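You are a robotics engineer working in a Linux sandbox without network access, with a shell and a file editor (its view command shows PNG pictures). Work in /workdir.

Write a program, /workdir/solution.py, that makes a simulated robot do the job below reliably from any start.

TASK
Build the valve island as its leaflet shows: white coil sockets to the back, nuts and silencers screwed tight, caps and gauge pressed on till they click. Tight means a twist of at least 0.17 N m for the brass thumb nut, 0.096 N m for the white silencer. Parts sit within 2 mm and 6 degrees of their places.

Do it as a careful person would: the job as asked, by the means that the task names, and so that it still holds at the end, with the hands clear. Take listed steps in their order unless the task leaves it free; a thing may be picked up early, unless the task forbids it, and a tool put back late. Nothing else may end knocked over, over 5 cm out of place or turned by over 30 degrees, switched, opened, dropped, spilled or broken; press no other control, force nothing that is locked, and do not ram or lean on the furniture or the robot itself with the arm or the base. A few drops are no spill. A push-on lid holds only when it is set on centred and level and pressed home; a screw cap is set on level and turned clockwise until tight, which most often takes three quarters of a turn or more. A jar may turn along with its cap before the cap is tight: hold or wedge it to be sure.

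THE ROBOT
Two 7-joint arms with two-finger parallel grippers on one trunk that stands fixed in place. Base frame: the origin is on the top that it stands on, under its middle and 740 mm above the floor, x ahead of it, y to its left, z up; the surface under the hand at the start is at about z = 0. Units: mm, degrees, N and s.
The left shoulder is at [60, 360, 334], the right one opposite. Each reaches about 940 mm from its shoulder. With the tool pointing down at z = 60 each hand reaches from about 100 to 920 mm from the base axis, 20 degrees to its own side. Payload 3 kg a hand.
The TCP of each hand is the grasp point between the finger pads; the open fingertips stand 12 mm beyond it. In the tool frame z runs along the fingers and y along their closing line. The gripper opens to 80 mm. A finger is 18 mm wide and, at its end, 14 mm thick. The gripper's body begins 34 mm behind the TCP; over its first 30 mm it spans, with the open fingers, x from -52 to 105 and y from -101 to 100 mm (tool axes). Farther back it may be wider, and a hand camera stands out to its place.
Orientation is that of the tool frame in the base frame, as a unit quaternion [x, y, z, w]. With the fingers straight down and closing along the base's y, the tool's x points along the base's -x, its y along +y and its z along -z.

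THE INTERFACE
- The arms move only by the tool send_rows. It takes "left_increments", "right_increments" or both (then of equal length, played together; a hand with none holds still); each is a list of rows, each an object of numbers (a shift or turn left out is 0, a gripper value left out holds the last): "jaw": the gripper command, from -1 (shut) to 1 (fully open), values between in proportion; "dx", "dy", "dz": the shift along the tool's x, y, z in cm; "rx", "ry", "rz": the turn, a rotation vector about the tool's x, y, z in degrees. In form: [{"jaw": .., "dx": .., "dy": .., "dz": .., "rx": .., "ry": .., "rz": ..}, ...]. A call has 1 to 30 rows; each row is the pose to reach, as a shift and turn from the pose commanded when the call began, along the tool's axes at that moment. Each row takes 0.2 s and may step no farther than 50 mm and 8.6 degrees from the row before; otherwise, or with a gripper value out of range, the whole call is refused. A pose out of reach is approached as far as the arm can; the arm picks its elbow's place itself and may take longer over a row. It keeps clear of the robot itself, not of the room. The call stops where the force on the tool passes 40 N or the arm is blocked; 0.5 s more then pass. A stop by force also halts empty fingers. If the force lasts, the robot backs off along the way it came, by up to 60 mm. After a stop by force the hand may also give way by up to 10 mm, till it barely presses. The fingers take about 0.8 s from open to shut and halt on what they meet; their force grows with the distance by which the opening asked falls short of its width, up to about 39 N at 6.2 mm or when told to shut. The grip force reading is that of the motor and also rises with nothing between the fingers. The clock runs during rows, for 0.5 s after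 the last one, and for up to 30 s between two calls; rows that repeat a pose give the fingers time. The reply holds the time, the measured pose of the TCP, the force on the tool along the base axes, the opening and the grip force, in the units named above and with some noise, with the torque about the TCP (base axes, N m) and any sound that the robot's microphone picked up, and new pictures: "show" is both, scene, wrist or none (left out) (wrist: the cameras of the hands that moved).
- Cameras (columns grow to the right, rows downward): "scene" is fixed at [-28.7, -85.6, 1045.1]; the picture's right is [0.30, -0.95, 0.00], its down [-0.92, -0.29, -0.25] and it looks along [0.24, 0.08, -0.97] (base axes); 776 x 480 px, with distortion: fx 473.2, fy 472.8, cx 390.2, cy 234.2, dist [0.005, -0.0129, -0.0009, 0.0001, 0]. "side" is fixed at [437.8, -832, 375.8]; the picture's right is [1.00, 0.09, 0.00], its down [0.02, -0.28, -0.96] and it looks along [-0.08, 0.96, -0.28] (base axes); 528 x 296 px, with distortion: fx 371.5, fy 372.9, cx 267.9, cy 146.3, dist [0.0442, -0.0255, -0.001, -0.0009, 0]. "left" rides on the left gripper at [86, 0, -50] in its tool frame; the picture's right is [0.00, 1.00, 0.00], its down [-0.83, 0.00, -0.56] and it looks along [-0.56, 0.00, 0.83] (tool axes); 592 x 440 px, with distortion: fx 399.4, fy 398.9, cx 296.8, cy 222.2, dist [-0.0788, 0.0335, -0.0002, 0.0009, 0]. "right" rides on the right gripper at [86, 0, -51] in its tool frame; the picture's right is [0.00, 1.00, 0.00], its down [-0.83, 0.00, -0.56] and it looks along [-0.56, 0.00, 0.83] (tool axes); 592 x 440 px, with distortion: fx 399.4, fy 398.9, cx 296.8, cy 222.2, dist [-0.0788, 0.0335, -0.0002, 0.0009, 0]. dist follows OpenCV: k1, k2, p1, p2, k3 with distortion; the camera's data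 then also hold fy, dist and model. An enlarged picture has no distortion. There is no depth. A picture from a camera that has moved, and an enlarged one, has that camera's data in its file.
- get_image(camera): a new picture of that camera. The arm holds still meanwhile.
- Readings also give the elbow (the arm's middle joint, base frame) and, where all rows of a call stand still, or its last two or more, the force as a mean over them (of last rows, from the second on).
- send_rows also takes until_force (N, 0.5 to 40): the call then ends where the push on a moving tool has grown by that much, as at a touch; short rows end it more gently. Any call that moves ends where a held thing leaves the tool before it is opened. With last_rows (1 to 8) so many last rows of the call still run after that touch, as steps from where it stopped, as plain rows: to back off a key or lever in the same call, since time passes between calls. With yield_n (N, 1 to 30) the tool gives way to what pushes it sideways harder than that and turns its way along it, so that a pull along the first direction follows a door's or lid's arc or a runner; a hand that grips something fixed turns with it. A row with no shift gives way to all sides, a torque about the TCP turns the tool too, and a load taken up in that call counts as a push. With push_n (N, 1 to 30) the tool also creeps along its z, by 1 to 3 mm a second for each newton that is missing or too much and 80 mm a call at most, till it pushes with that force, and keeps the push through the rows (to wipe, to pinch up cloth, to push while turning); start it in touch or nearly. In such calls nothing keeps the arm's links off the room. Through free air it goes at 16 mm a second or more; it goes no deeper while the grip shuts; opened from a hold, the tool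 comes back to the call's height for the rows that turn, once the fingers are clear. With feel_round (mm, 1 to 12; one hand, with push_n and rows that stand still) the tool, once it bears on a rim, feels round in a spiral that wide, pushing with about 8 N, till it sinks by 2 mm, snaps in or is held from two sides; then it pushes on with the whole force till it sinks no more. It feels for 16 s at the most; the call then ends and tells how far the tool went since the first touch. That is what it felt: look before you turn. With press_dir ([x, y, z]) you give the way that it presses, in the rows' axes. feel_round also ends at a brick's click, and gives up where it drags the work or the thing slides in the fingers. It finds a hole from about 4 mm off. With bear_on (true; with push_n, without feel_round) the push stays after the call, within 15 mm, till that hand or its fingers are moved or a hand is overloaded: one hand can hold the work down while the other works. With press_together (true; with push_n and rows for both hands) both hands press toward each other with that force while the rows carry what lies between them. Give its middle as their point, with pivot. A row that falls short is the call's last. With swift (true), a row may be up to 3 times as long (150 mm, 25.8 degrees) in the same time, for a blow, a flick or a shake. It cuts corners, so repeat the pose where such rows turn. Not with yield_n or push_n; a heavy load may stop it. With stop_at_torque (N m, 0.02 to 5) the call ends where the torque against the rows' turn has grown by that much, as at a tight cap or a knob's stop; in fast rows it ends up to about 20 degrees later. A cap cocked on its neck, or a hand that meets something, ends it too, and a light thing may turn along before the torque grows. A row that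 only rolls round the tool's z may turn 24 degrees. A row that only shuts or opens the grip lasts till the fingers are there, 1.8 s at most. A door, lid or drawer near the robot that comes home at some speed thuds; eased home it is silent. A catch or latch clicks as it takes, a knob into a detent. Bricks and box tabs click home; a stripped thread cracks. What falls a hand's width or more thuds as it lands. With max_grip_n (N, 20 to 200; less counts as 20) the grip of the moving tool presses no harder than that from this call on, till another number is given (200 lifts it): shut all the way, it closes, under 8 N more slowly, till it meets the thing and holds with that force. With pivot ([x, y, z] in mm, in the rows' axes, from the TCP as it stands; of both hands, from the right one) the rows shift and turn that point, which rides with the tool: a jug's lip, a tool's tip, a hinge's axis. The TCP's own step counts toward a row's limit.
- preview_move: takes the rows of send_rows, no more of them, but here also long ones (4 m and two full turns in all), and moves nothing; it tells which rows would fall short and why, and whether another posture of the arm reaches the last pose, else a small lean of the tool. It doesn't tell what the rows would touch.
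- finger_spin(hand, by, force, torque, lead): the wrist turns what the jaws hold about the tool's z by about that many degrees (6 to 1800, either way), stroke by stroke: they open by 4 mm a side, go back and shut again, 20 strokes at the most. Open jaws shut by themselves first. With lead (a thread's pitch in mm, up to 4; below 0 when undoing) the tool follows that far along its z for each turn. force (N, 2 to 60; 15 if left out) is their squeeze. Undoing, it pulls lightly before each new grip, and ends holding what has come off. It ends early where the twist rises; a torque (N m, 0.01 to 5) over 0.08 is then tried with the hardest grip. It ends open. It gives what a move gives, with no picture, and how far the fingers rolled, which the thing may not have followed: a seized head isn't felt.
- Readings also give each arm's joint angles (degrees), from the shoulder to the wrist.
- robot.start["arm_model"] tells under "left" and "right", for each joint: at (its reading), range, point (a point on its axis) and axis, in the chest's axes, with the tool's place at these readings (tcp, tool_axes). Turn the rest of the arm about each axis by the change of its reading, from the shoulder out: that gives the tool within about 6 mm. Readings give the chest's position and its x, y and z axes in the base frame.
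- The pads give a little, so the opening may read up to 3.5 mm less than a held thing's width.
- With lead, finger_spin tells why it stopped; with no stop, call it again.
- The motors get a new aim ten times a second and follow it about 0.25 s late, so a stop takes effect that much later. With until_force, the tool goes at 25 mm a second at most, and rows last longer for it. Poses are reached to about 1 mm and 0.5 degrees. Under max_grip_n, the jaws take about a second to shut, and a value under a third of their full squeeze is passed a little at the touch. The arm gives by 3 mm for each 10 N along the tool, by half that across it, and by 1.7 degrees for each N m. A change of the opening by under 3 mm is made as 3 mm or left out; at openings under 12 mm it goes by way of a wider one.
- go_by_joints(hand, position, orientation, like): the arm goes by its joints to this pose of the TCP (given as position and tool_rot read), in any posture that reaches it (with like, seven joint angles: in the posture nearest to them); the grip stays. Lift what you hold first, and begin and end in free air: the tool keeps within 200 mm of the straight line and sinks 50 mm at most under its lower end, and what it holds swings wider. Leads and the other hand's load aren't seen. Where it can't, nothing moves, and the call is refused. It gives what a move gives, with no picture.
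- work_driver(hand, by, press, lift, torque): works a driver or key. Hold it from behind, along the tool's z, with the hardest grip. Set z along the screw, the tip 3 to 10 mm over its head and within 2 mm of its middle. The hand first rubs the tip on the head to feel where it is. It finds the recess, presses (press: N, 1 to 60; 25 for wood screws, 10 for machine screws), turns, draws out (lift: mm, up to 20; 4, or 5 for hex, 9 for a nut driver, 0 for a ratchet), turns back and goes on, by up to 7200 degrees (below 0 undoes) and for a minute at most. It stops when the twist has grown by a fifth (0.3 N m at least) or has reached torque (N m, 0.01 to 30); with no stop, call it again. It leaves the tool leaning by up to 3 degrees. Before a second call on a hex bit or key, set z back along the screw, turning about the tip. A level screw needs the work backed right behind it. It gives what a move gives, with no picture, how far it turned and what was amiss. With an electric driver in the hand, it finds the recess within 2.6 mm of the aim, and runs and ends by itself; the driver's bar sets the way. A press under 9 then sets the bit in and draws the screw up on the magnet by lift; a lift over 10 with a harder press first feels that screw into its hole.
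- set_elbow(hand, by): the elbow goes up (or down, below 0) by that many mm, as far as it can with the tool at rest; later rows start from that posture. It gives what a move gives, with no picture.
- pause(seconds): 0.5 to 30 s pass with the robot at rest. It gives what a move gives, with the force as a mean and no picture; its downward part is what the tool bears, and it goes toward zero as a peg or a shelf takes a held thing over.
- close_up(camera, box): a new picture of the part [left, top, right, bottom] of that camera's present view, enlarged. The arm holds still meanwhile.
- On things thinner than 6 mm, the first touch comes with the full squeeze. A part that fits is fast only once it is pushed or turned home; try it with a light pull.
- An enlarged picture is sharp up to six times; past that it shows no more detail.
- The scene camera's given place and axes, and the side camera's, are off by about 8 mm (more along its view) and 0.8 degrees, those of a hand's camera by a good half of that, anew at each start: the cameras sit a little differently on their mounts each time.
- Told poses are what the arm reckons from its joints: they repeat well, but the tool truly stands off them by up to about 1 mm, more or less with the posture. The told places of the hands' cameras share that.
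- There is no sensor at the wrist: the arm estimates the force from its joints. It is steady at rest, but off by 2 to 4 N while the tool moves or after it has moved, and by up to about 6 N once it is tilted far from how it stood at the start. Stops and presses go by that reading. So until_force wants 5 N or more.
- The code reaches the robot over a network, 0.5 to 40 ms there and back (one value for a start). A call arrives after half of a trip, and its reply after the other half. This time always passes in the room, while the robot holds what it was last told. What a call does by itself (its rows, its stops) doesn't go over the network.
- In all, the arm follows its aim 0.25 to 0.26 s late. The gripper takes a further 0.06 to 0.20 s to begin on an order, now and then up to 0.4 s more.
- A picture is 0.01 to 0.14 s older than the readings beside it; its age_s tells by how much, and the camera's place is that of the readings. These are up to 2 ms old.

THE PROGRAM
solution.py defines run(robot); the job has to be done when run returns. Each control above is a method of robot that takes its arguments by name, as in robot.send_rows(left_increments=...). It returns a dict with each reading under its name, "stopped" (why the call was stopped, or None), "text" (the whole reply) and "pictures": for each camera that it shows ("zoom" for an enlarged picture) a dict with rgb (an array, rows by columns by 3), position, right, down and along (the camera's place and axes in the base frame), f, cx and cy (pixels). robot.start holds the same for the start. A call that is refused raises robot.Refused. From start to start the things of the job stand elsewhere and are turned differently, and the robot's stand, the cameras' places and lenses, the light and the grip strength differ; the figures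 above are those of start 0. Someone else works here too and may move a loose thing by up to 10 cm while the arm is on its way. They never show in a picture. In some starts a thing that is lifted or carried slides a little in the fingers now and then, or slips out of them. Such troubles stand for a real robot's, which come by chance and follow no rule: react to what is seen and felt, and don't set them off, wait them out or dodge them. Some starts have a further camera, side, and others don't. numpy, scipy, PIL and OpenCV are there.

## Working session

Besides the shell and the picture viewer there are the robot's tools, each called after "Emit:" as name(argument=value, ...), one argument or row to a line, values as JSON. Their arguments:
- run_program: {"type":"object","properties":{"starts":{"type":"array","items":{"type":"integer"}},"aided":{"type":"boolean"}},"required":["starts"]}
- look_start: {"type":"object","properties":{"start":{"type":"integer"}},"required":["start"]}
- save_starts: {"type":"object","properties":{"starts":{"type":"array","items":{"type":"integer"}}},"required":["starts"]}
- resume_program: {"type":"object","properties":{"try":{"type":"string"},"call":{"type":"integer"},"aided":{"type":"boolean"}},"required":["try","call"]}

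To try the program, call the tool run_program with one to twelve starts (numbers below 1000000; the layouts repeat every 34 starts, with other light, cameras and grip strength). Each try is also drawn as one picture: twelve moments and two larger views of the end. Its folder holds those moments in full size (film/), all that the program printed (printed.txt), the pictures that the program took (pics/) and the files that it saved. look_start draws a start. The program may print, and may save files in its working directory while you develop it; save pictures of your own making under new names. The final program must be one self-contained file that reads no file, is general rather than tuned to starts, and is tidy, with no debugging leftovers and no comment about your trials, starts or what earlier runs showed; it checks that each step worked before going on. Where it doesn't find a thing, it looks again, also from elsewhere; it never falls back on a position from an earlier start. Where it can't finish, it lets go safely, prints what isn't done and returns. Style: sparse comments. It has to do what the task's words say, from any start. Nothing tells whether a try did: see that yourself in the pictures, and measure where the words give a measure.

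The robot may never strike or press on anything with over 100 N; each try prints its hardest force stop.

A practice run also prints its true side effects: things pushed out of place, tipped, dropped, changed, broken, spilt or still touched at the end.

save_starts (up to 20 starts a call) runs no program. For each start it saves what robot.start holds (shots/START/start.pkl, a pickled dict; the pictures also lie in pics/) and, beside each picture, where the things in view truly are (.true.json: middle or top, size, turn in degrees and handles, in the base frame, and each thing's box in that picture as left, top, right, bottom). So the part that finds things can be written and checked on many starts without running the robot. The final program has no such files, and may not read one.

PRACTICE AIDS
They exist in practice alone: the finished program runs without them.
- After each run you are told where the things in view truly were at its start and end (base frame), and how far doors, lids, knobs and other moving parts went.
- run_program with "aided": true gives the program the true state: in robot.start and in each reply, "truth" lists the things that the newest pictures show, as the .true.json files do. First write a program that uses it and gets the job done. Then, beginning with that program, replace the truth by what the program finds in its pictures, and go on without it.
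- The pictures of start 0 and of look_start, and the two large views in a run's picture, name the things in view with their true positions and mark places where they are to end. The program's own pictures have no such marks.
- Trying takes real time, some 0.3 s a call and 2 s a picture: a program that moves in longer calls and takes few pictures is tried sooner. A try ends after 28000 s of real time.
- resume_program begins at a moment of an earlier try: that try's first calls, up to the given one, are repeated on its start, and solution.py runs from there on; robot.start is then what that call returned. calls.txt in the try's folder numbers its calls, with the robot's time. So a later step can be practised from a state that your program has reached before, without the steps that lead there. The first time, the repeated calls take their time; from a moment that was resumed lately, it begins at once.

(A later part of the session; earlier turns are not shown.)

View /workdir/runs/017_start230/film.png

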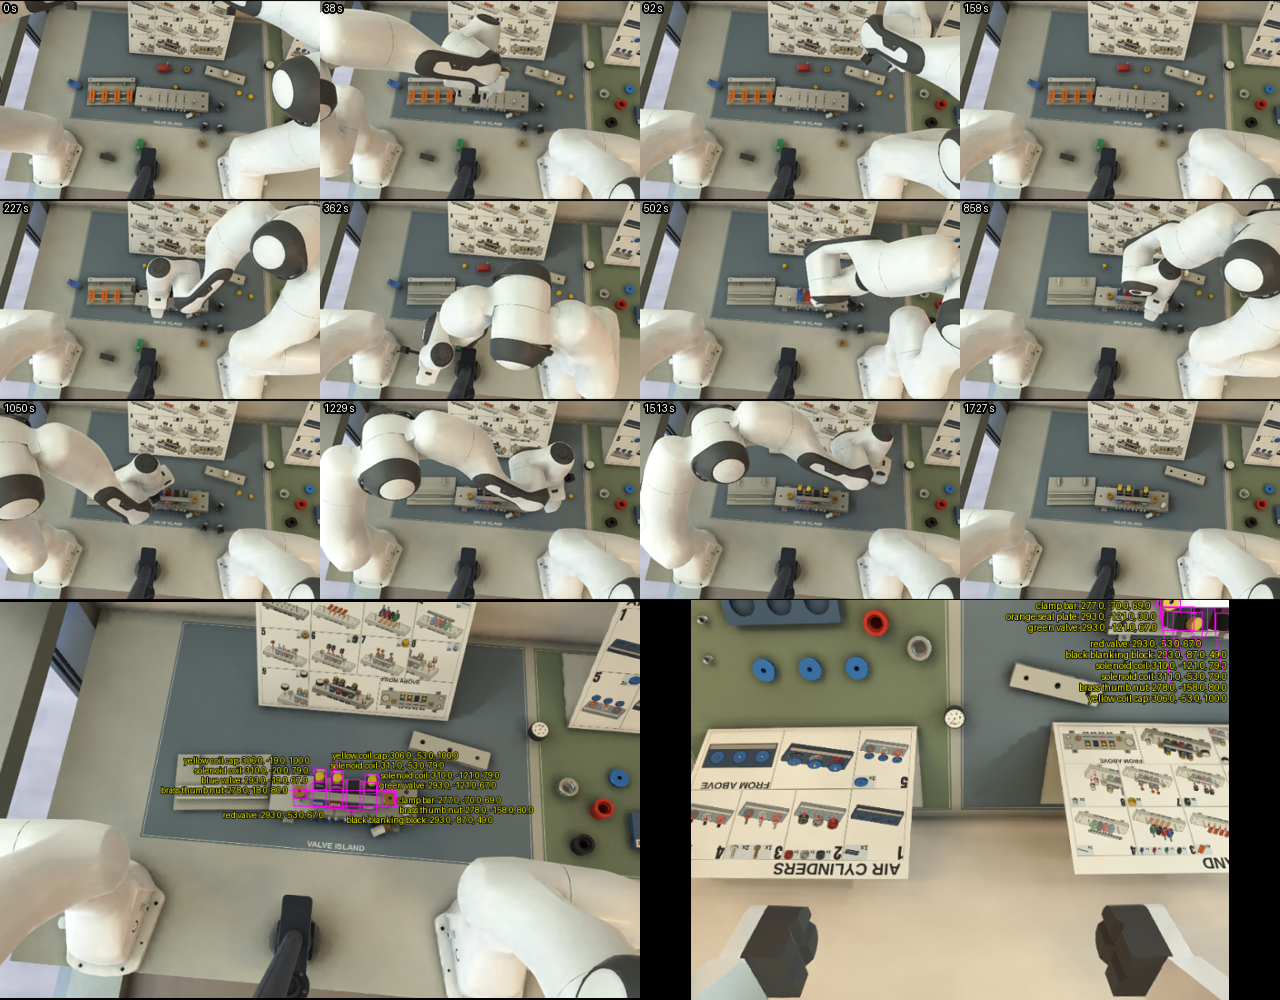

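View /workdir/runs/017_start232/film.png

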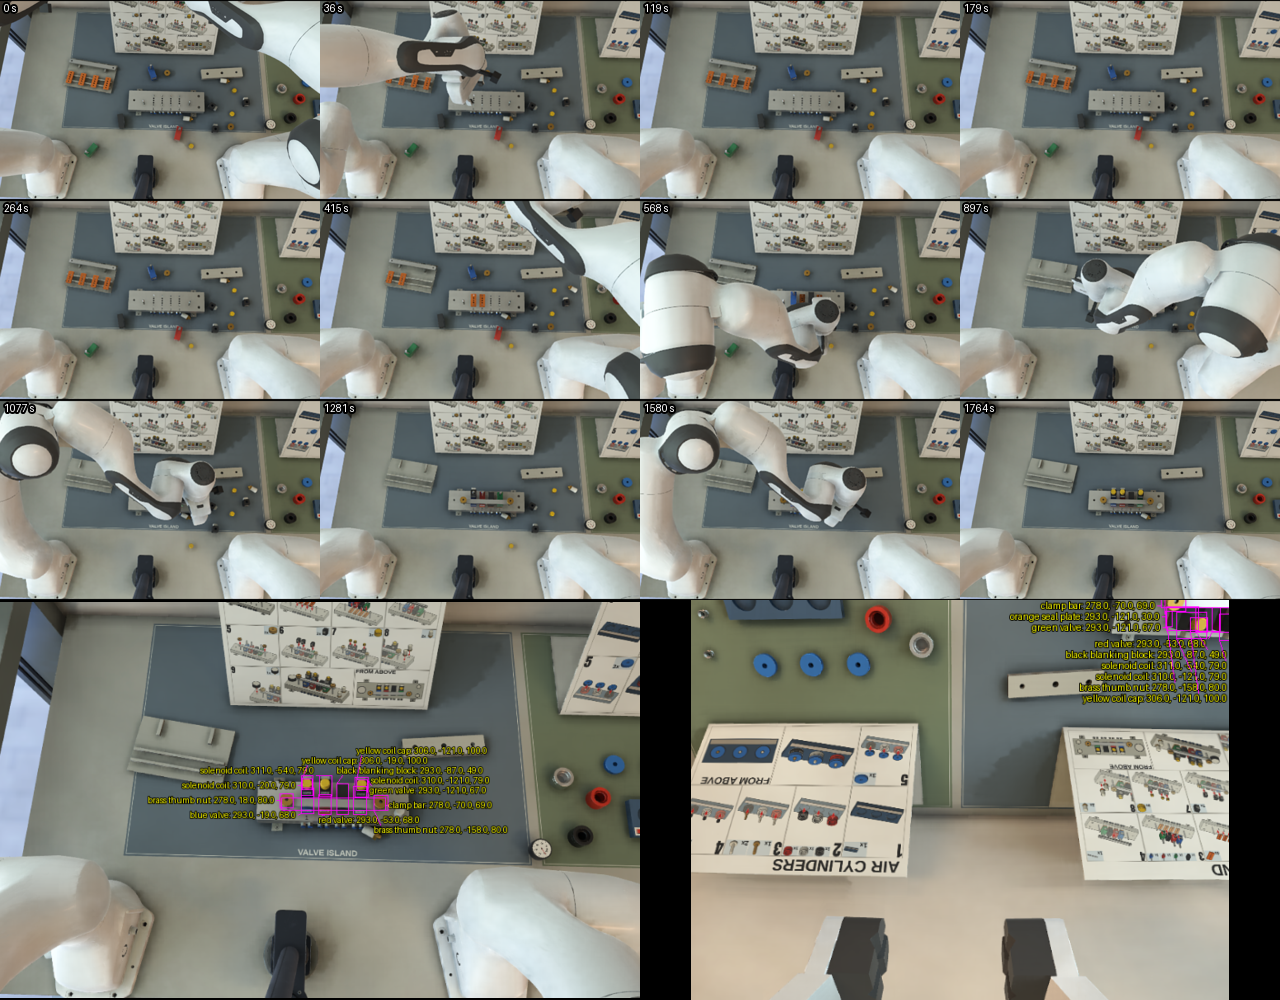

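View /workdir/runs/017_start233/film.png

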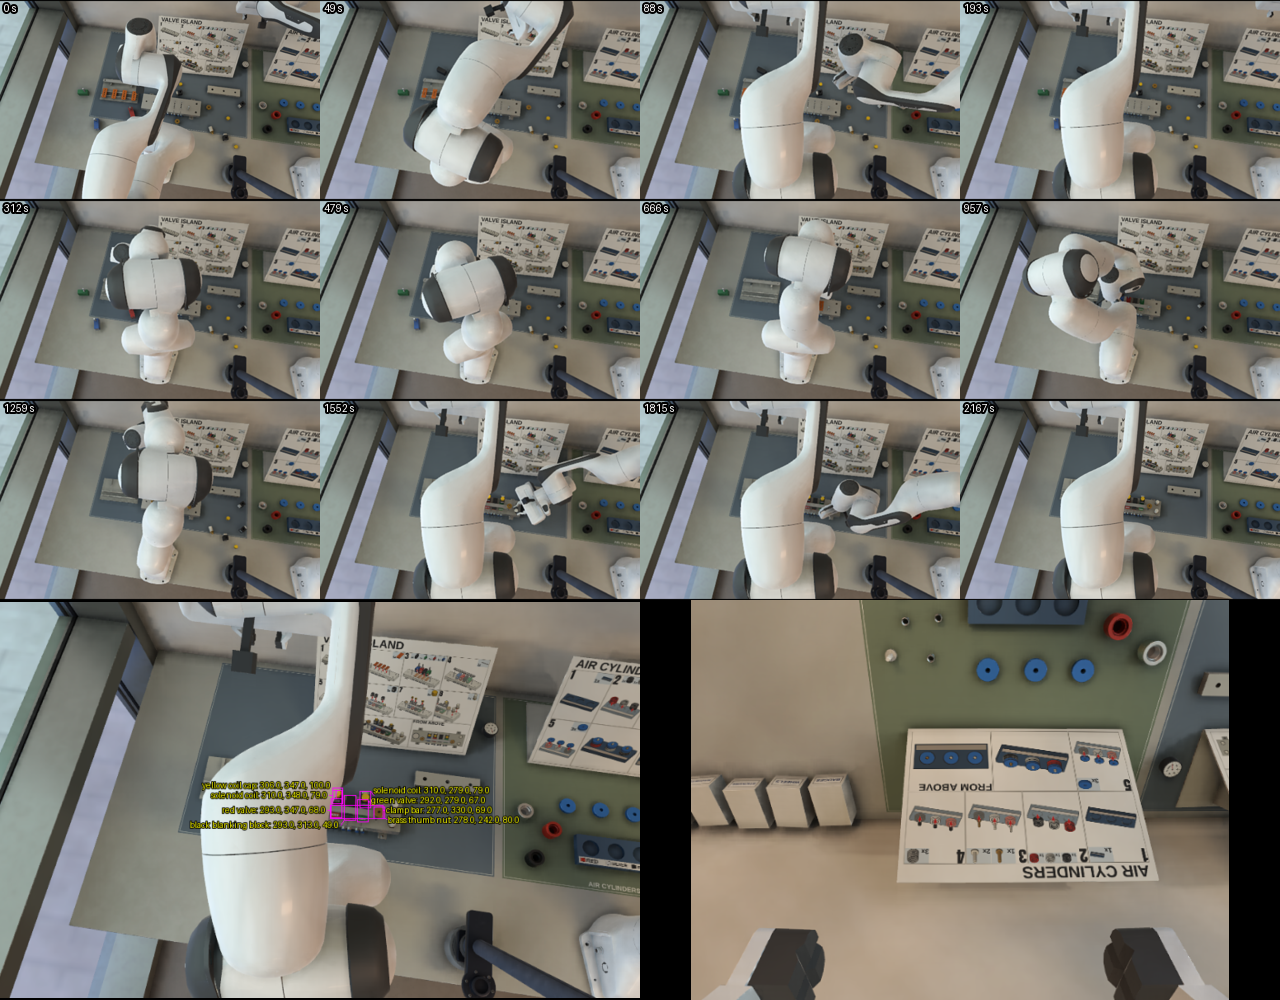

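```bash
cd /workdir; cat src/pa_plan.py
```

```text
# ---------------------------------------------------------------- ways to take a part and put it down

X, Y, Z = np.eye(3)
# Where the pads go: a point of the part, the closing line (None for any line across its axis), the width
# there, and how far the fingertips pass the point. The part may shift as a rough hold closes on it.
Hold = namedtuple("Hold", "point line width depth rough", defaults=[False])
VALVE_HOLDS = [Hold((0, STEM_BACK, 48), None, 9, 10), Hold((0, 0, 18), Y, 52, 7), Hold((0, 0, 18), X, 22, 7)]
HOLDS = {
    "seal": [Hold((0, 0, 2.5), Y, 52, 4.5), Hold((0, 0, 2.5), X, 22, 4.5)],
    "blue valve": VALVE_HOLDS,
    "red valve": VALVE_HOLDS,
    "green valve": VALVE_HOLDS,
    "block": [Hold((0, 0, 21), Y, 52, 10), Hold((0, 0, 21), X, 22, 10)],
    "bar": [Hold((x, 0, 4), Y, 16, 3) for x in (8, -8, 17, -17)],
    "nut": [Hold((0, 0, 10), None, 24.5, 8), Hold((0, 0, 9), None, 24.5, 5.5), Hold((0, 0, 7.5), Z, 15, 8)],
    "coil": [Hold((0, 4.5, 18), Y, 33, 8), Hold((0, 0, 18), X, 22, 8)],
    "cap": [Hold((0, 0, 8), None, 18, 6.5), Hold((0, 0, 7), Z, 14, 6.5)],
    "silencer": [Hold((0, 0, 24), None, 18, 8), Hold((0, 0, 28), None, 18, 5.5), Hold((0, 0, 12), Z, 40, 6)],
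    "gauge": [Hold((0, 0, 27), None, 40, 6)],
}
RAKE = Hold(None, None, 0, 0, True)
PITCHES, ASIDES = range(-50, 71, 10), (0, 4, -4, 8, -8, 15, -15, 22, -22)
TOUCH, LEAN = 9.0, 18.0


class Berth:
    """A place on a base for a part. The part meets its pins or its hole at the height entry over that place,
    and may be let go up to drop too high; sweep is the turn that the wrist must be able to make there."""

    fastened = False

    def __init__(self, name, T, base, entry=0.0, drop=1.5, sweep=0.0):
        self.name, self.T, self.base, self.entry, self.drop, self.sweep = name, T, base, entry, drop, sweep
        self.most_slant = 2.5 if sweep else 82

    def suits(self, part, T):
        """Whether the hand can bring the part here after taking it at T."""
        return tilt_of(self.T @ inv(part.T) @ T @ DOWN) <= self.most_slant

    def goals(self, held):
        """The poses that all count as this place, each with a cost, as far as the fingers close level there."""
        period, line = KINDS[self.name].period, (self.T @ inv(held))[:3, 1]
        if abs(line[2]) > 0.3:
            return []
        yaws = np.arange(0, 360, period)
        if period == ROUND:
            yaws = np.arange(0, 360, 15) + yaw_of(self.T) - line_yaw(line)
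        return [(0.0, pose(self.T[:3, 3], (turn("z", yaw) @ self.T)[:3, :3])) for yaw in yaws]

    def has(self, part):
        """Whether the part stands in this place already, home or not."""
        off = part.T[:3, 3] - self.T[:3, 3]
        return np.hypot(*off[:2]) < 2.5 and -3 < off[2] < self.entry + 1 and tilt_of(part.T) < 6

    def has_room(self, room, goal):
        return True

    def settled(self, goal):
        return goal

    def seat(self, worker, hand, T, stance):
        """Brings the load down to where it is let go; T is the tool's pose with the load at home."""
        height = worker.peck(hand, T, self.entry, stance.lift or -0.5, TOUCH)
        if height is not None and height > stance.lift + 2:
            worker.feel(hand, 10)
            height = (worker.rig.tool(hand) - T)[2, 3]
        return height is not None and height < max(self.entry - 4, stance.lift + 2)

    def fasten(self, worker, hand, part, T, stance):
        pass


class Rest:
    """A free spot where a part is to lie with its axis about tilt degrees off the vertical, and toward heading if
    that is given. It may be let go a little askew, and then settles. The hand cannot lean far close to the table,
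    so a part that is being turned over may be let go higher."""

    base, sweep, most_slant, fastened = None, 0.0, 82, False

    def __init__(self, part, spot, tilt, heading=None):
        self.name, self.spot, self.heading = part.name, spot, heading
        self.tilt = min([0, *map(tilt_of, KINDS[part.name].fallen)], key=lambda stable: abs(stable - tilt))
        self.lean = LEAN + abs(self.tilt - tilt)
        self.drop = 15 if abs(tilt - tilt_of(part.T)) > 30 else 7 if part.name in ("seal", "bar") else 4

    def suits(self, part, T):
        return bool(self.pitches(inv(T) @ part.T))

    def pitches(self, held):
        """Pairs of a pitch of the tool and of how far the part is from its tilt with it, the nearest first."""
        pitches = np.arange(-55, 76, 5)
        upward = np.sin(np.radians(pitches)) * held[0, 2] - np.cos(np.radians(pitches)) * held[2, 2]
        off = abs(np.degrees(np.arccos(upward.clip(-1, 1))) - self.tilt)
        return [(pitches[i], off[i]) for i in np.argsort(off + abs(pitches) / 100)[:9] if off[i] < self.lean]

    def lay(self, R):
        shape = SHAPES[self.name]
        return resting(shape, shift(*self.spot) @ pose(rot=R[:3, :3]) @ shift(*-shape.middle), self.spot[2])

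    def goals(self, held):
        out = []
        for pitch, off in self.pitches(held):
            R = DOWN @ turn("y", pitch) @ held
            yaws = range(0, 360, 45) if self.heading is None else [self.heading - heading_of(R)]
            out += [(0.7 * off, self.lay(turn("z", yaw) @ R)) for yaw in yaws]
        return out

    def has_room(self, room, goal):
        return room.tree.query(apply(goal, SHAPES[self.name].cloud[::3]), distance_upper_bound=9)[0].min() > 8

    def settled(self, goal):
        axis = np.cross(UP, goal[:3, 2])
        return self.lay(twist(np.r_[0, 0, 0, unit(axis) * (self.tilt - tilt_of(goal))]) @ goal)

    def has(self, part):
        return False


class Stance:
    """A pose of the tool at a part, with the opening that has most room there and the arm's postures."""

    def __init__(self, T, lift, opening, cost):
        self.T, self.lift, self.opening, self.cost = T, lift, opening, cost
        self.q = self.high = self.q_high = self.spare = self.granted = None


# The effort is what of the cost goes to taking the part.
Plan = namedtuple("Plan", "hand part hold pick berth goal place effort cost")


def grip_pose(point, yaw, pitch, depth):
    return shift(*point) @ turn("z", yaw) @ DOWN @ turn("y", pitch) @ shift(z=depth - 12)


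def stands_round(part):
    return KINDS[part.name].period == ROUND and abs(part.T[2, 2]) > 0.995


class Planner:
    def __init__(self, room):
        self.room, self.failed, self.shifted, self.cleared = room, [], [], []
        self.memo, self.need, self.asks = {}, 0.9, True

    def forget(self):
        self.memo, self.need = {}, 0.9

    def start_afresh(self):
        self.failed, self.shifted, self.room.barred = [], [], []

    @contextmanager
    def supposing(self, gone, come=()):
        room, things, memo = self.room, self.room.things, self.memo
        room.replace(gone, come)
        self.forget()
        try:
            yield
        finally:
            room.things, self.memo = things, memo
            room.update()

    def closings(self, part, slope=0.3):
        """Rows of cost, hold and the tool's yaw, for all the ways to close the fingers level on the part."""
        axis = part.T[:3, 2]
        for rank, hold in enumerate(HOLDS[part.name]):
            if hold.line is None and abs(axis[2]) > 0.995:
                yaws = yaw_of(self.room.island if stands_round(part) else part.T) + np.arange(0, 360, 15)
            else:
                line = unit(np.cross(axis, UP)) if hold.line is None else part.T[:3, :3] @ hold.line
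                yaws = line_yaw(line) + np.array([0, 180]) if abs(line[2]) < slope else ()
            yield from ((2.0 * rank, hold, yaw) for yaw in yaws)

    def true_grips(self, part):
        for (cost, hold, yaw), pitch in itertools.product(self.closings(part), PITCHES):
            yield cost + abs(pitch) / 5, hold, grip_pose(apply(part.T, hold.point), yaw, pitch, hold.depth)

    def rough_grips(self, part):
        """Grips askew or off centre, which will do to get the part out of a corner, unless they take it
        with the mere edge of a pad."""
        cloud = apply(part.T, part.shape.cloud)
        for cost, hold, yaw in self.closings(part, 0.75):
            skews = (0,) if hold.line is None and abs(part.T[2, 2]) > 0.995 else (0, 15, -15, 30, -30)
            for skew, aside, pitch in itertools.product(skews, ASIDES[:3 if stands_round(part) else None], PITCHES):
                point = apply(part.T, hold.point) + apply(turn("z", yaw + skew), aside * X)
                T = grip_pose(point, yaw + skew, pitch, hold.depth)
                x, y, z = apply(inv(T), cloud).T
                y, core = y[(abs(x) < 9) & (z < 12)], y[(abs(x) < 7) & (z < 9.5)]
                if len(core) > 4 and max(8, np.ptp(y) - 2.5) < np.ptp(core) < 66:
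                    T = T @ shift(y=(y.min() + y.max()) / 2)
                    rough = hold._replace(point=(inv(part.T) @ T)[:3, 3], width=round(np.ptp(y)), rough=True)
                    yield cost + abs(skew) / 6 + abs(aside) / 2 + abs(pitch) / 5, rough, T

    def grips(self, part, rough=False):
        """Rows of cost, hold and tool pose, the cheapest first."""
        key = part.name, part.T.tobytes(), rough
        if key not in self.memo:
            self.memo[key] = sorted((self.rough_grips if rough else self.true_grips)(part), key=lambda grip: grip[0])
        return self.memo[key]

    def clearance(self, T, width, most):
        """A stance at T, or up to most above it, if the hand has room there."""
        room = self.room
        for lift in np.arange(0, most + 0.1, 1.0):
            at = shift(z=lift) @ T
            fingers, body, floor = room.hand_gaps(at, width + 5)
            short = self.need - min(fingers, floor, body - 3)
            if short <= 0:
                break
            if lift + short > most:
                return None
        else:
            return None
        sides = []
        for spare in (14, 9, 5):
            if room.hand_gaps(at, width + spare)[0] >= self.need:
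                sides.append((min(room.hand_gaps(shift(z=3) @ at, width + spare)[0], spare / 2), width + spare))
        side, opening = max(sides)
        cost = 12 * np.exp(-side / 1.5) + 6 * np.exp(-body / 6) + 0.4 * lift + 0.5 * max(lift - 5, 0) ** 2
        return Stance(at, lift, opening, cost)

    def stance(self, hand, T, width, most, load=None, sweep=0.0):
        """The same, if this arm also gets there from above with that load."""
        key = (T.round(1) + 0.0).tobytes(), width, most, sweep
        if key not in self.memo:
            self.memo[key] = self.clearance(T, width, most)
        if (hand, key) not in self.memo:
            self.memo[hand, key] = self.memo[key] and self.posture(hand, copy.copy(self.memo[key]), load, sweep)
        return self.memo[hand, key]

    def posture(self, hand, stance, load, sweep):
        room, arm, T = self.room, self.room.rig.arms[hand], stance.T
        failures = [F for h, F in self.failed if h == hand and alike(F, T, 20, 180)]
        if sum(alike(F, T, 8, 6) for F in failures) > 1:
            return None
        for angle in np.linspace(0, sweep, int(sweep / 15) + 1)[1:]:
            if room.hand_room(T @ turn("z", angle), stance.opening) < self.need:
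                return None
        q, cost, spare = room.postures(hand, T, 0, stance.opening)
        if sweep and len(q):
            ends = q + sweep * np.eye(7)[6] * np.sign(arm.axes[6] @ arm.tool[:3, 2])
            middle, last = (np.min(room.arm_gaps(hand, p, stance.opening), 0) for p in ((q + ends) / 2, ends))
            keep = (arm.slack(ends) > 8) & (np.minimum(middle, last) > 0)
            # A tightly folded arm strays from the axis as it spins a part.
            cost = cost + 8 * np.exp(-np.minimum(middle, last).clip(0) / 12) + (q[:, 3] - 155).clip(0)
            q, cost, spare = q[keep], cost[keep], spare[keep]
        if not len(q):
            return None
        best = np.argmin(cost)
        _, stance.high, stance.q_high, tight = room.way_up(hand, q[best], T, stance.opening, load)
        stance.q, stance.spare = q[best], min(spare[best], tight)
        if stance.spare < -DOUBT:
            return None
        stance.cost += cost[best] + 6 * np.exp(-(stance.spare + DOUBT) / 6)
        stance.cost += sum(3 + 6 * alike(F, T, 20, 25) for F in failures)
        return stance

    def granted(self, hand, stance):
        """Close to its own parts the robot has the last word on what is in reach."""
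        if stance.granted is None:
            stance.granted = not self.asks or stance.spare > 2 * DOUBT or all(
                self.room.allows(hand, T) for T in (stance.T, self.room.over(stance.T, 45), stance.high))
        return stance.granted

    def put(self, hand, held, width, berth, limit=np.inf):
        """The cheapest way under that limit to bring a part that is so held to the berth: cost, goal and stance."""
        best, load = (limit, None, None), (Thing(berth.name, None), held)
        for cost, goal in berth.goals(held):
            T = goal @ inv(held)
            slant = tilt_of(T @ DOWN)
            cost += slant / 8
            if slant <= berth.most_slant and cost + 1 < best[0] and berth.has_room(self.room, goal):
                stance = self.stance(hand, T, width, berth.drop, load, berth.sweep)
                if stance and cost + stance.cost < best[0] and self.granted(hand, stance):
                    best = (cost + stance.cost, goal, stance)
        return best

    def put_held(self, hand, held, width, berth):
        """The same for a part that is in the hand already, if need be with no room to spare."""
        for self.need, self.asks in ((0.9, True), (-0.8, True), (-0.8, False)):
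            self.memo = {}
            _, goal, stance = self.put(hand, held, width, berth)
            if stance:
                return goal, stance
        raise Trouble(f"no way to set the {berth.name} down")

    def plan(self, part, berth, rough=False):
        """The cheapest way to take the part to the berth in one move, if there is any."""
        best, least = None, np.inf
        in_place = berth.fastened and berth.has(part)
        for base, hold, T in self.grips(part, rough):
            if least < base + 4:
                break
            for hand in HANDS if berth.suits(part, T) else ():
                pick = self.stance(hand, T, hold.width, 3.0 if rough else 5.0, None, berth.sweep * in_place)
                if pick and (effort := base + pick.cost) < least and self.granted(hand, pick):
                    cost, goal, place = (0, part.T, pick) if in_place else \
                        self.put(hand, inv(pick.T) @ part.T, hold.width, berth, least - effort)
                    if place and (cost := cost + effort + np.abs(place.q - pick.q).max() / 60) < least:
                        best, least = Plan(hand, part, hold, pick, berth, goal, place, effort, cost), cost
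        return best

    def free_spots(self, part):
        """Points of the bench with room all round, in easy reach, the best first."""
        room = self.room
        spots = np.array([(x, y, room.table) for x in range(200, 521, 20) for y in range(-420, 561, 20)], float)
        local = apply(inv(room.island), spots)
        spots = spots[(abs(local[:, 0]) < 380) & (local[:, 1] < 160)]
        flat = np.vstack([apply(t.T, t.shape.cloud)[:, :2] for t in room.others(part)])
        free = cKDTree(flat).query(spots[:, :2])[0] - min(part.shape.radius, 40)
        remote = np.linalg.norm((spots - (400, room.island[1, 3] / 2, 0)) * (2, 1, 0), axis=1)
        merit, out = np.minimum(free, 70) - remote / 12, []
        for i in np.argsort(-merit):
            if free[i] > 15 and all(np.linalg.norm(spots[i] - p) > 90 for p in out):
                out.append(spots[i])
        return out[:6]

    def stands(self, part, berth=None):
        """Where the part can be stood upright to be taken anew."""
        room, name = self.room, part.name
        stands = [Berth(name, T, None) for T in room.slots if name == "seal"]
        # One of the holder's end holes is too narrow for a silencer.
        for holder, x in itertools.product(room.named("holder"), HOLDER_HOLES):
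            if name == "gauge" or (name == "silencer" and x == 0):
                T = holder.T @ shift(x, 0, 15) @ IN_HOLDER[name]
                stands.append(Berth(name, T, holder, 10 if name == "gauge" else 8, 2))
        if name == "silencer" and berth:
            stands.append(Berth(name, shift(z=berth.loose) @ berth.T, berth.base, berth.entry - berth.loose, 0))
        stands = [stand for stand in stands if not stand.has(part) and not any(
            overlap(Thing(name, stand.T), t) for t in room.others(stand.base, part) if t.name in KINDS)]
        return stands if name in IN_HOLDER else stands + [Rest(part, spot, 0) for spot in self.free_spots(part)[:4]]

    def beds(self, part, tilt):
        """Where the part can be laid with that tilt, those with the most room along its axis first."""
        tree = cKDTree(np.vstack([apply(t.T, t.shape.cloud)[:, :2] for t in self.room.others(part)]))
        ranked = []
        for spot, heading in itertools.product(self.free_spots(part), range(0, 360, 30)):
            lane = apply(shift(*spot) @ turn("z", heading), np.linspace((-40, 0, 0), (120, 0, 0), 9))
            merit = min(tree.query(lane[:, :2])[0].min(), 50) + min(lane[2:, 0].min() - 300, 0) / 5
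            ranked.append((merit + 6 * np.cos(np.radians(heading - 225)), Rest(part, spot, tilt, heading)))
        return [rest for _, rest in sorted(ranked, key=lambda r: -r[0])[:30]]

    def rests(self, part):
        """Where the part can be put the way it lies."""
        if tilt_of(part.T) < 20:
            return [Rest(part, spot, tilt_of(part.T)) for spot in self.free_spots(part)[:4] if part.name != "silencer"]
        return self.beds(part, tilt_of(part.T))[:12]

    def leads_on(self, plan, way, goal):
        """What that way to the goal gives once the plan has been carried out."""
        there = Thing(plan.part.name, plan.berth.settled(plan.goal))
        with self.supposing([plan.part], [there]):
            return way(there, goal)

    def upright(self, part, berth):
        """A move to the berth, or else to where the part stands ready for it."""
        if plan := self.plan(part, berth):
            return plan
        plans = filter(None, (self.plan(part, stand) for stand in self.stands(part, berth)))
        if part.name in IN_HOLDER:
            return min(plans, key=lambda plan: plan.cost, default=None)
        return next((plan for plan in plans if self.leads_on(plan, self.plan, berth)), None)

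    def lay_down(self, part, berth):
        """A move that lays a fallen part on its side where it can be stood up from."""
        fallback, flipped = None, tilt_of(part.T) > 120
        for bed in self.beds(part, 90 if flipped else tilt_of(part.T)):
            if plan := self.plan(part, bed):
                if self.leads_on(plan, self.upright, berth):
                    return plan
                if fallback is None and (flipped or np.linalg.norm(bed.spot - part.centre) > 60):
                    fallback = plan
        return fallback

    def approach(self, part, berth):
        """The next of the moves that take the part to the berth."""
        plan = self.upright(part, berth)
        if plan is None and tilt_of(part.T) >= 20:
            plan = self.lay_down(part, berth)
        if plan is None and tilt_of(part.T) > 120:
            plans = itertools.islice(self.removals(part, [False]), 3)
            plan = next((plan for plan in plans if self.leads_on(plan, self.lay_down, berth)), None)
        return plan

    def removals(self, part, grips=(False, True)):
        """Moves that take the part to a free spot, those with a rough grip last."""
        for rough in grips:
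            if any(self.stance(hand, T, hold.width, 3.0 if rough else 5.0)
                   for _, hold, T in self.grips(part, rough) for hand in HANDS):
                yield from filter(None, (self.plan(part, rest, rough) for rest in self.rests(part)))

    def dislodge(self, part, berth):
        """A move that gets the part out of a corner where it cannot be gripped well."""
        return next((plan for plan in self.removals(part, [True]) if self.leads_on(plan, self.approach, berth)), None)

    def hooks(self, part):
        """Rows of cost, tool pose and direction, in which one finger of the open hand stands behind the part."""
        cloud, (out, _) = apply(part.T, part.shape.cloud), self.room.outward(part.T)
        backs, fingers = np.arange(0, part.shape.radius + 25, 1.0), finger_boxes(80).reshape(2, 3, 6)
        for bend, quarter, pitch in itertools.product(range(-90, 91, 15), range(0, 360, 90), PITCHES):
            way = apply(turn("z", bend), out)
            R = turn("z", line_yaw(way) + quarter) @ DOWN @ turn("y", pitch)
            for finger, depth, aside in itertools.product(fingers, (9, 6, 3.5), (0, 3, -3, 6, -6)):
                tip = apply(R, finger[0, BOX_CORNERS])
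                at = (part.centre - tip.mean(0))[:2] + aside * np.cross(way, UP)[:2]
                T = shift(*at, cloud[:, 2].max() - depth - tip[:, 2].min()) @ R
                points = apply(inv(T), cloud[::2] + backs[:, None, None] * way)[:, :, None]
                gaps = np.maximum(finger[:, ::2] - points, points - finger[:, 1::2]).max(3).min((1, 2))
                if gaps[0] < 0 and gaps[-1] > 1.5:
                    back = backs[np.flatnonzero(gaps <= 1.5)[-1] + 1]
                    yield abs(bend) / 10 + abs(pitch) / 20 + abs(aside) - depth, shift(*-back * way) @ T, way

    def rake(self, part, berth):
        """A stroke of one finger that draws the part away from the robot's foot, where it cannot be gripped."""
        room, options, useless, cloud = self.room, [], [], apply(part.T, part.shape.cloud)
        with self.supposing([part]):
            for cost, T, way in self.hooks(part) if room.outward(part.T)[1] < 150 else ():
                for length in range(0, 111, 10) if (gap := room.hand_room(T, 80)) > 1 else ():
                    stroke = shift(*length * way)
                    if length and min(room.hand_room(stroke @ T, 80), *room.tree.query(apply(stroke, cloud))[0]) < 1:
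                        break
                    if length in (50, 80, 110):
                        options.append((cost + 12 * np.exp(-gap / 2) + length / 5, T, stroke))
        for (cost, T, stroke), hand in itertools.product(sorted(options, key=lambda option: option[0]), HANDS):
            goal = stroke @ part.T
            if any(alike(goal, G, 3, 1) for G in useless) or room.hand_room(T, 80) < 1:
                continue
            stance, end = (self.posture(hand, Stance(P, 0.0, 80, cost), None, 0) for P in (T, stroke @ T))
            if stance and end and self.granted(hand, stance):
                plan = Plan(hand, part, RAKE, stance, Berth(part.name, goal, None), goal, stance, cost, cost)
                if self.leads_on(plan, self.approach, berth):
                    return plan
                useless.append(goal)
        return None

    def make_room(self, part, berth):
        """A move that takes away a loose thing that is in the way at the part or at the berth."""
        def distance(thing):
            return min(np.linalg.norm(thing.centre - part.centre), np.linalg.norm(thing.centre - berth.T[:3, 3]) + 40)

        near = [t for t in self.room.others(part, *self.shifted) if t.loose and t.name in HOLDS and distance(t) < 130]
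        near = sorted((t for t in near if t.name not in ("seal", "bar")), key=distance)[:5]
        for count in range(1, len(near) + 1):
            with self.supposing(near[:count]):
                helps = self.approach(part, berth) or self.dislodge(part, berth)
            for thing in reversed(near[:count]) if helps else ():
                for plan in self.removals(thing):
                    if distance(Thing(thing.name, plan.goal)) > distance(thing) + 30:
                        self.shifted.append(thing)
                        return plan
        return None

    def next_move(self, parts, berth):
        parts = sorted(parts, key=lambda t: tilt_of(t.T))
        for self.asks, ways in ((True, [self.approach, self.dislodge, self.make_room, self.rake]),
                                (False, [self.approach])):
            self.forget()
            plans = [plan for part in parts if (plan := self.plan(part, berth))]
            if plans:
                return min(plans, key=lambda plan: plan.cost - 100 * berth.has(plan.part))
            for way, part in itertools.product(ways, parts):
                if not part.attached and (plan := way(part, berth)):
                    return plan
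        return None

    def foresee(self, part, steps):
        """The first move for the part if it is left for the last berth of its kind among these steps."""
        last = max(i for i, step in enumerate(steps) if step.name == part.name)
        used = {step.name for step in steps[:last]} - {part.name}
        come = [Thing(step.name, step.T) for step in steps[:last] if not alike(step.T, steps[last].T, 1, 1)]
        for thing in come:
            thing.fitted = True
        with self.supposing([t for t in self.room.things if t.loose and t.name in used], come):
            return self.approach(part, steps[last])

    def clearing_move(self, steps):
        """A move that takes a part away from the island before that grows so tall that the hand cannot get at it."""
        room, wanted = self.room, {step.name for step in steps[1:]} - {"seal"}
        self.asks = True
        self.forget()
        for part in [t for t in room.things if t.loose and t.name in wanted]:
            u, v, _ = abs(apply(inv(room.island), part.centre))
            if u > 260 or v > 170 or any(t is part and alike(T, part.T, 5, 180) for t, T in self.cleared):
                continue
            later, movable = self.foresee(part, steps), False
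            for plan in itertools.islice(self.removals(part, [False] if later else [False, True]), 4):
                movable = True
                if later and later.effort < plan.effort + 6:
                    break
                then = self.leads_on(plan, self.foresee, steps)
                if then and not (later and later.effort < then.effort + 6):
                    return plan
            if later or movable:
                self.cleared.append((part, part.T))
        return None
```

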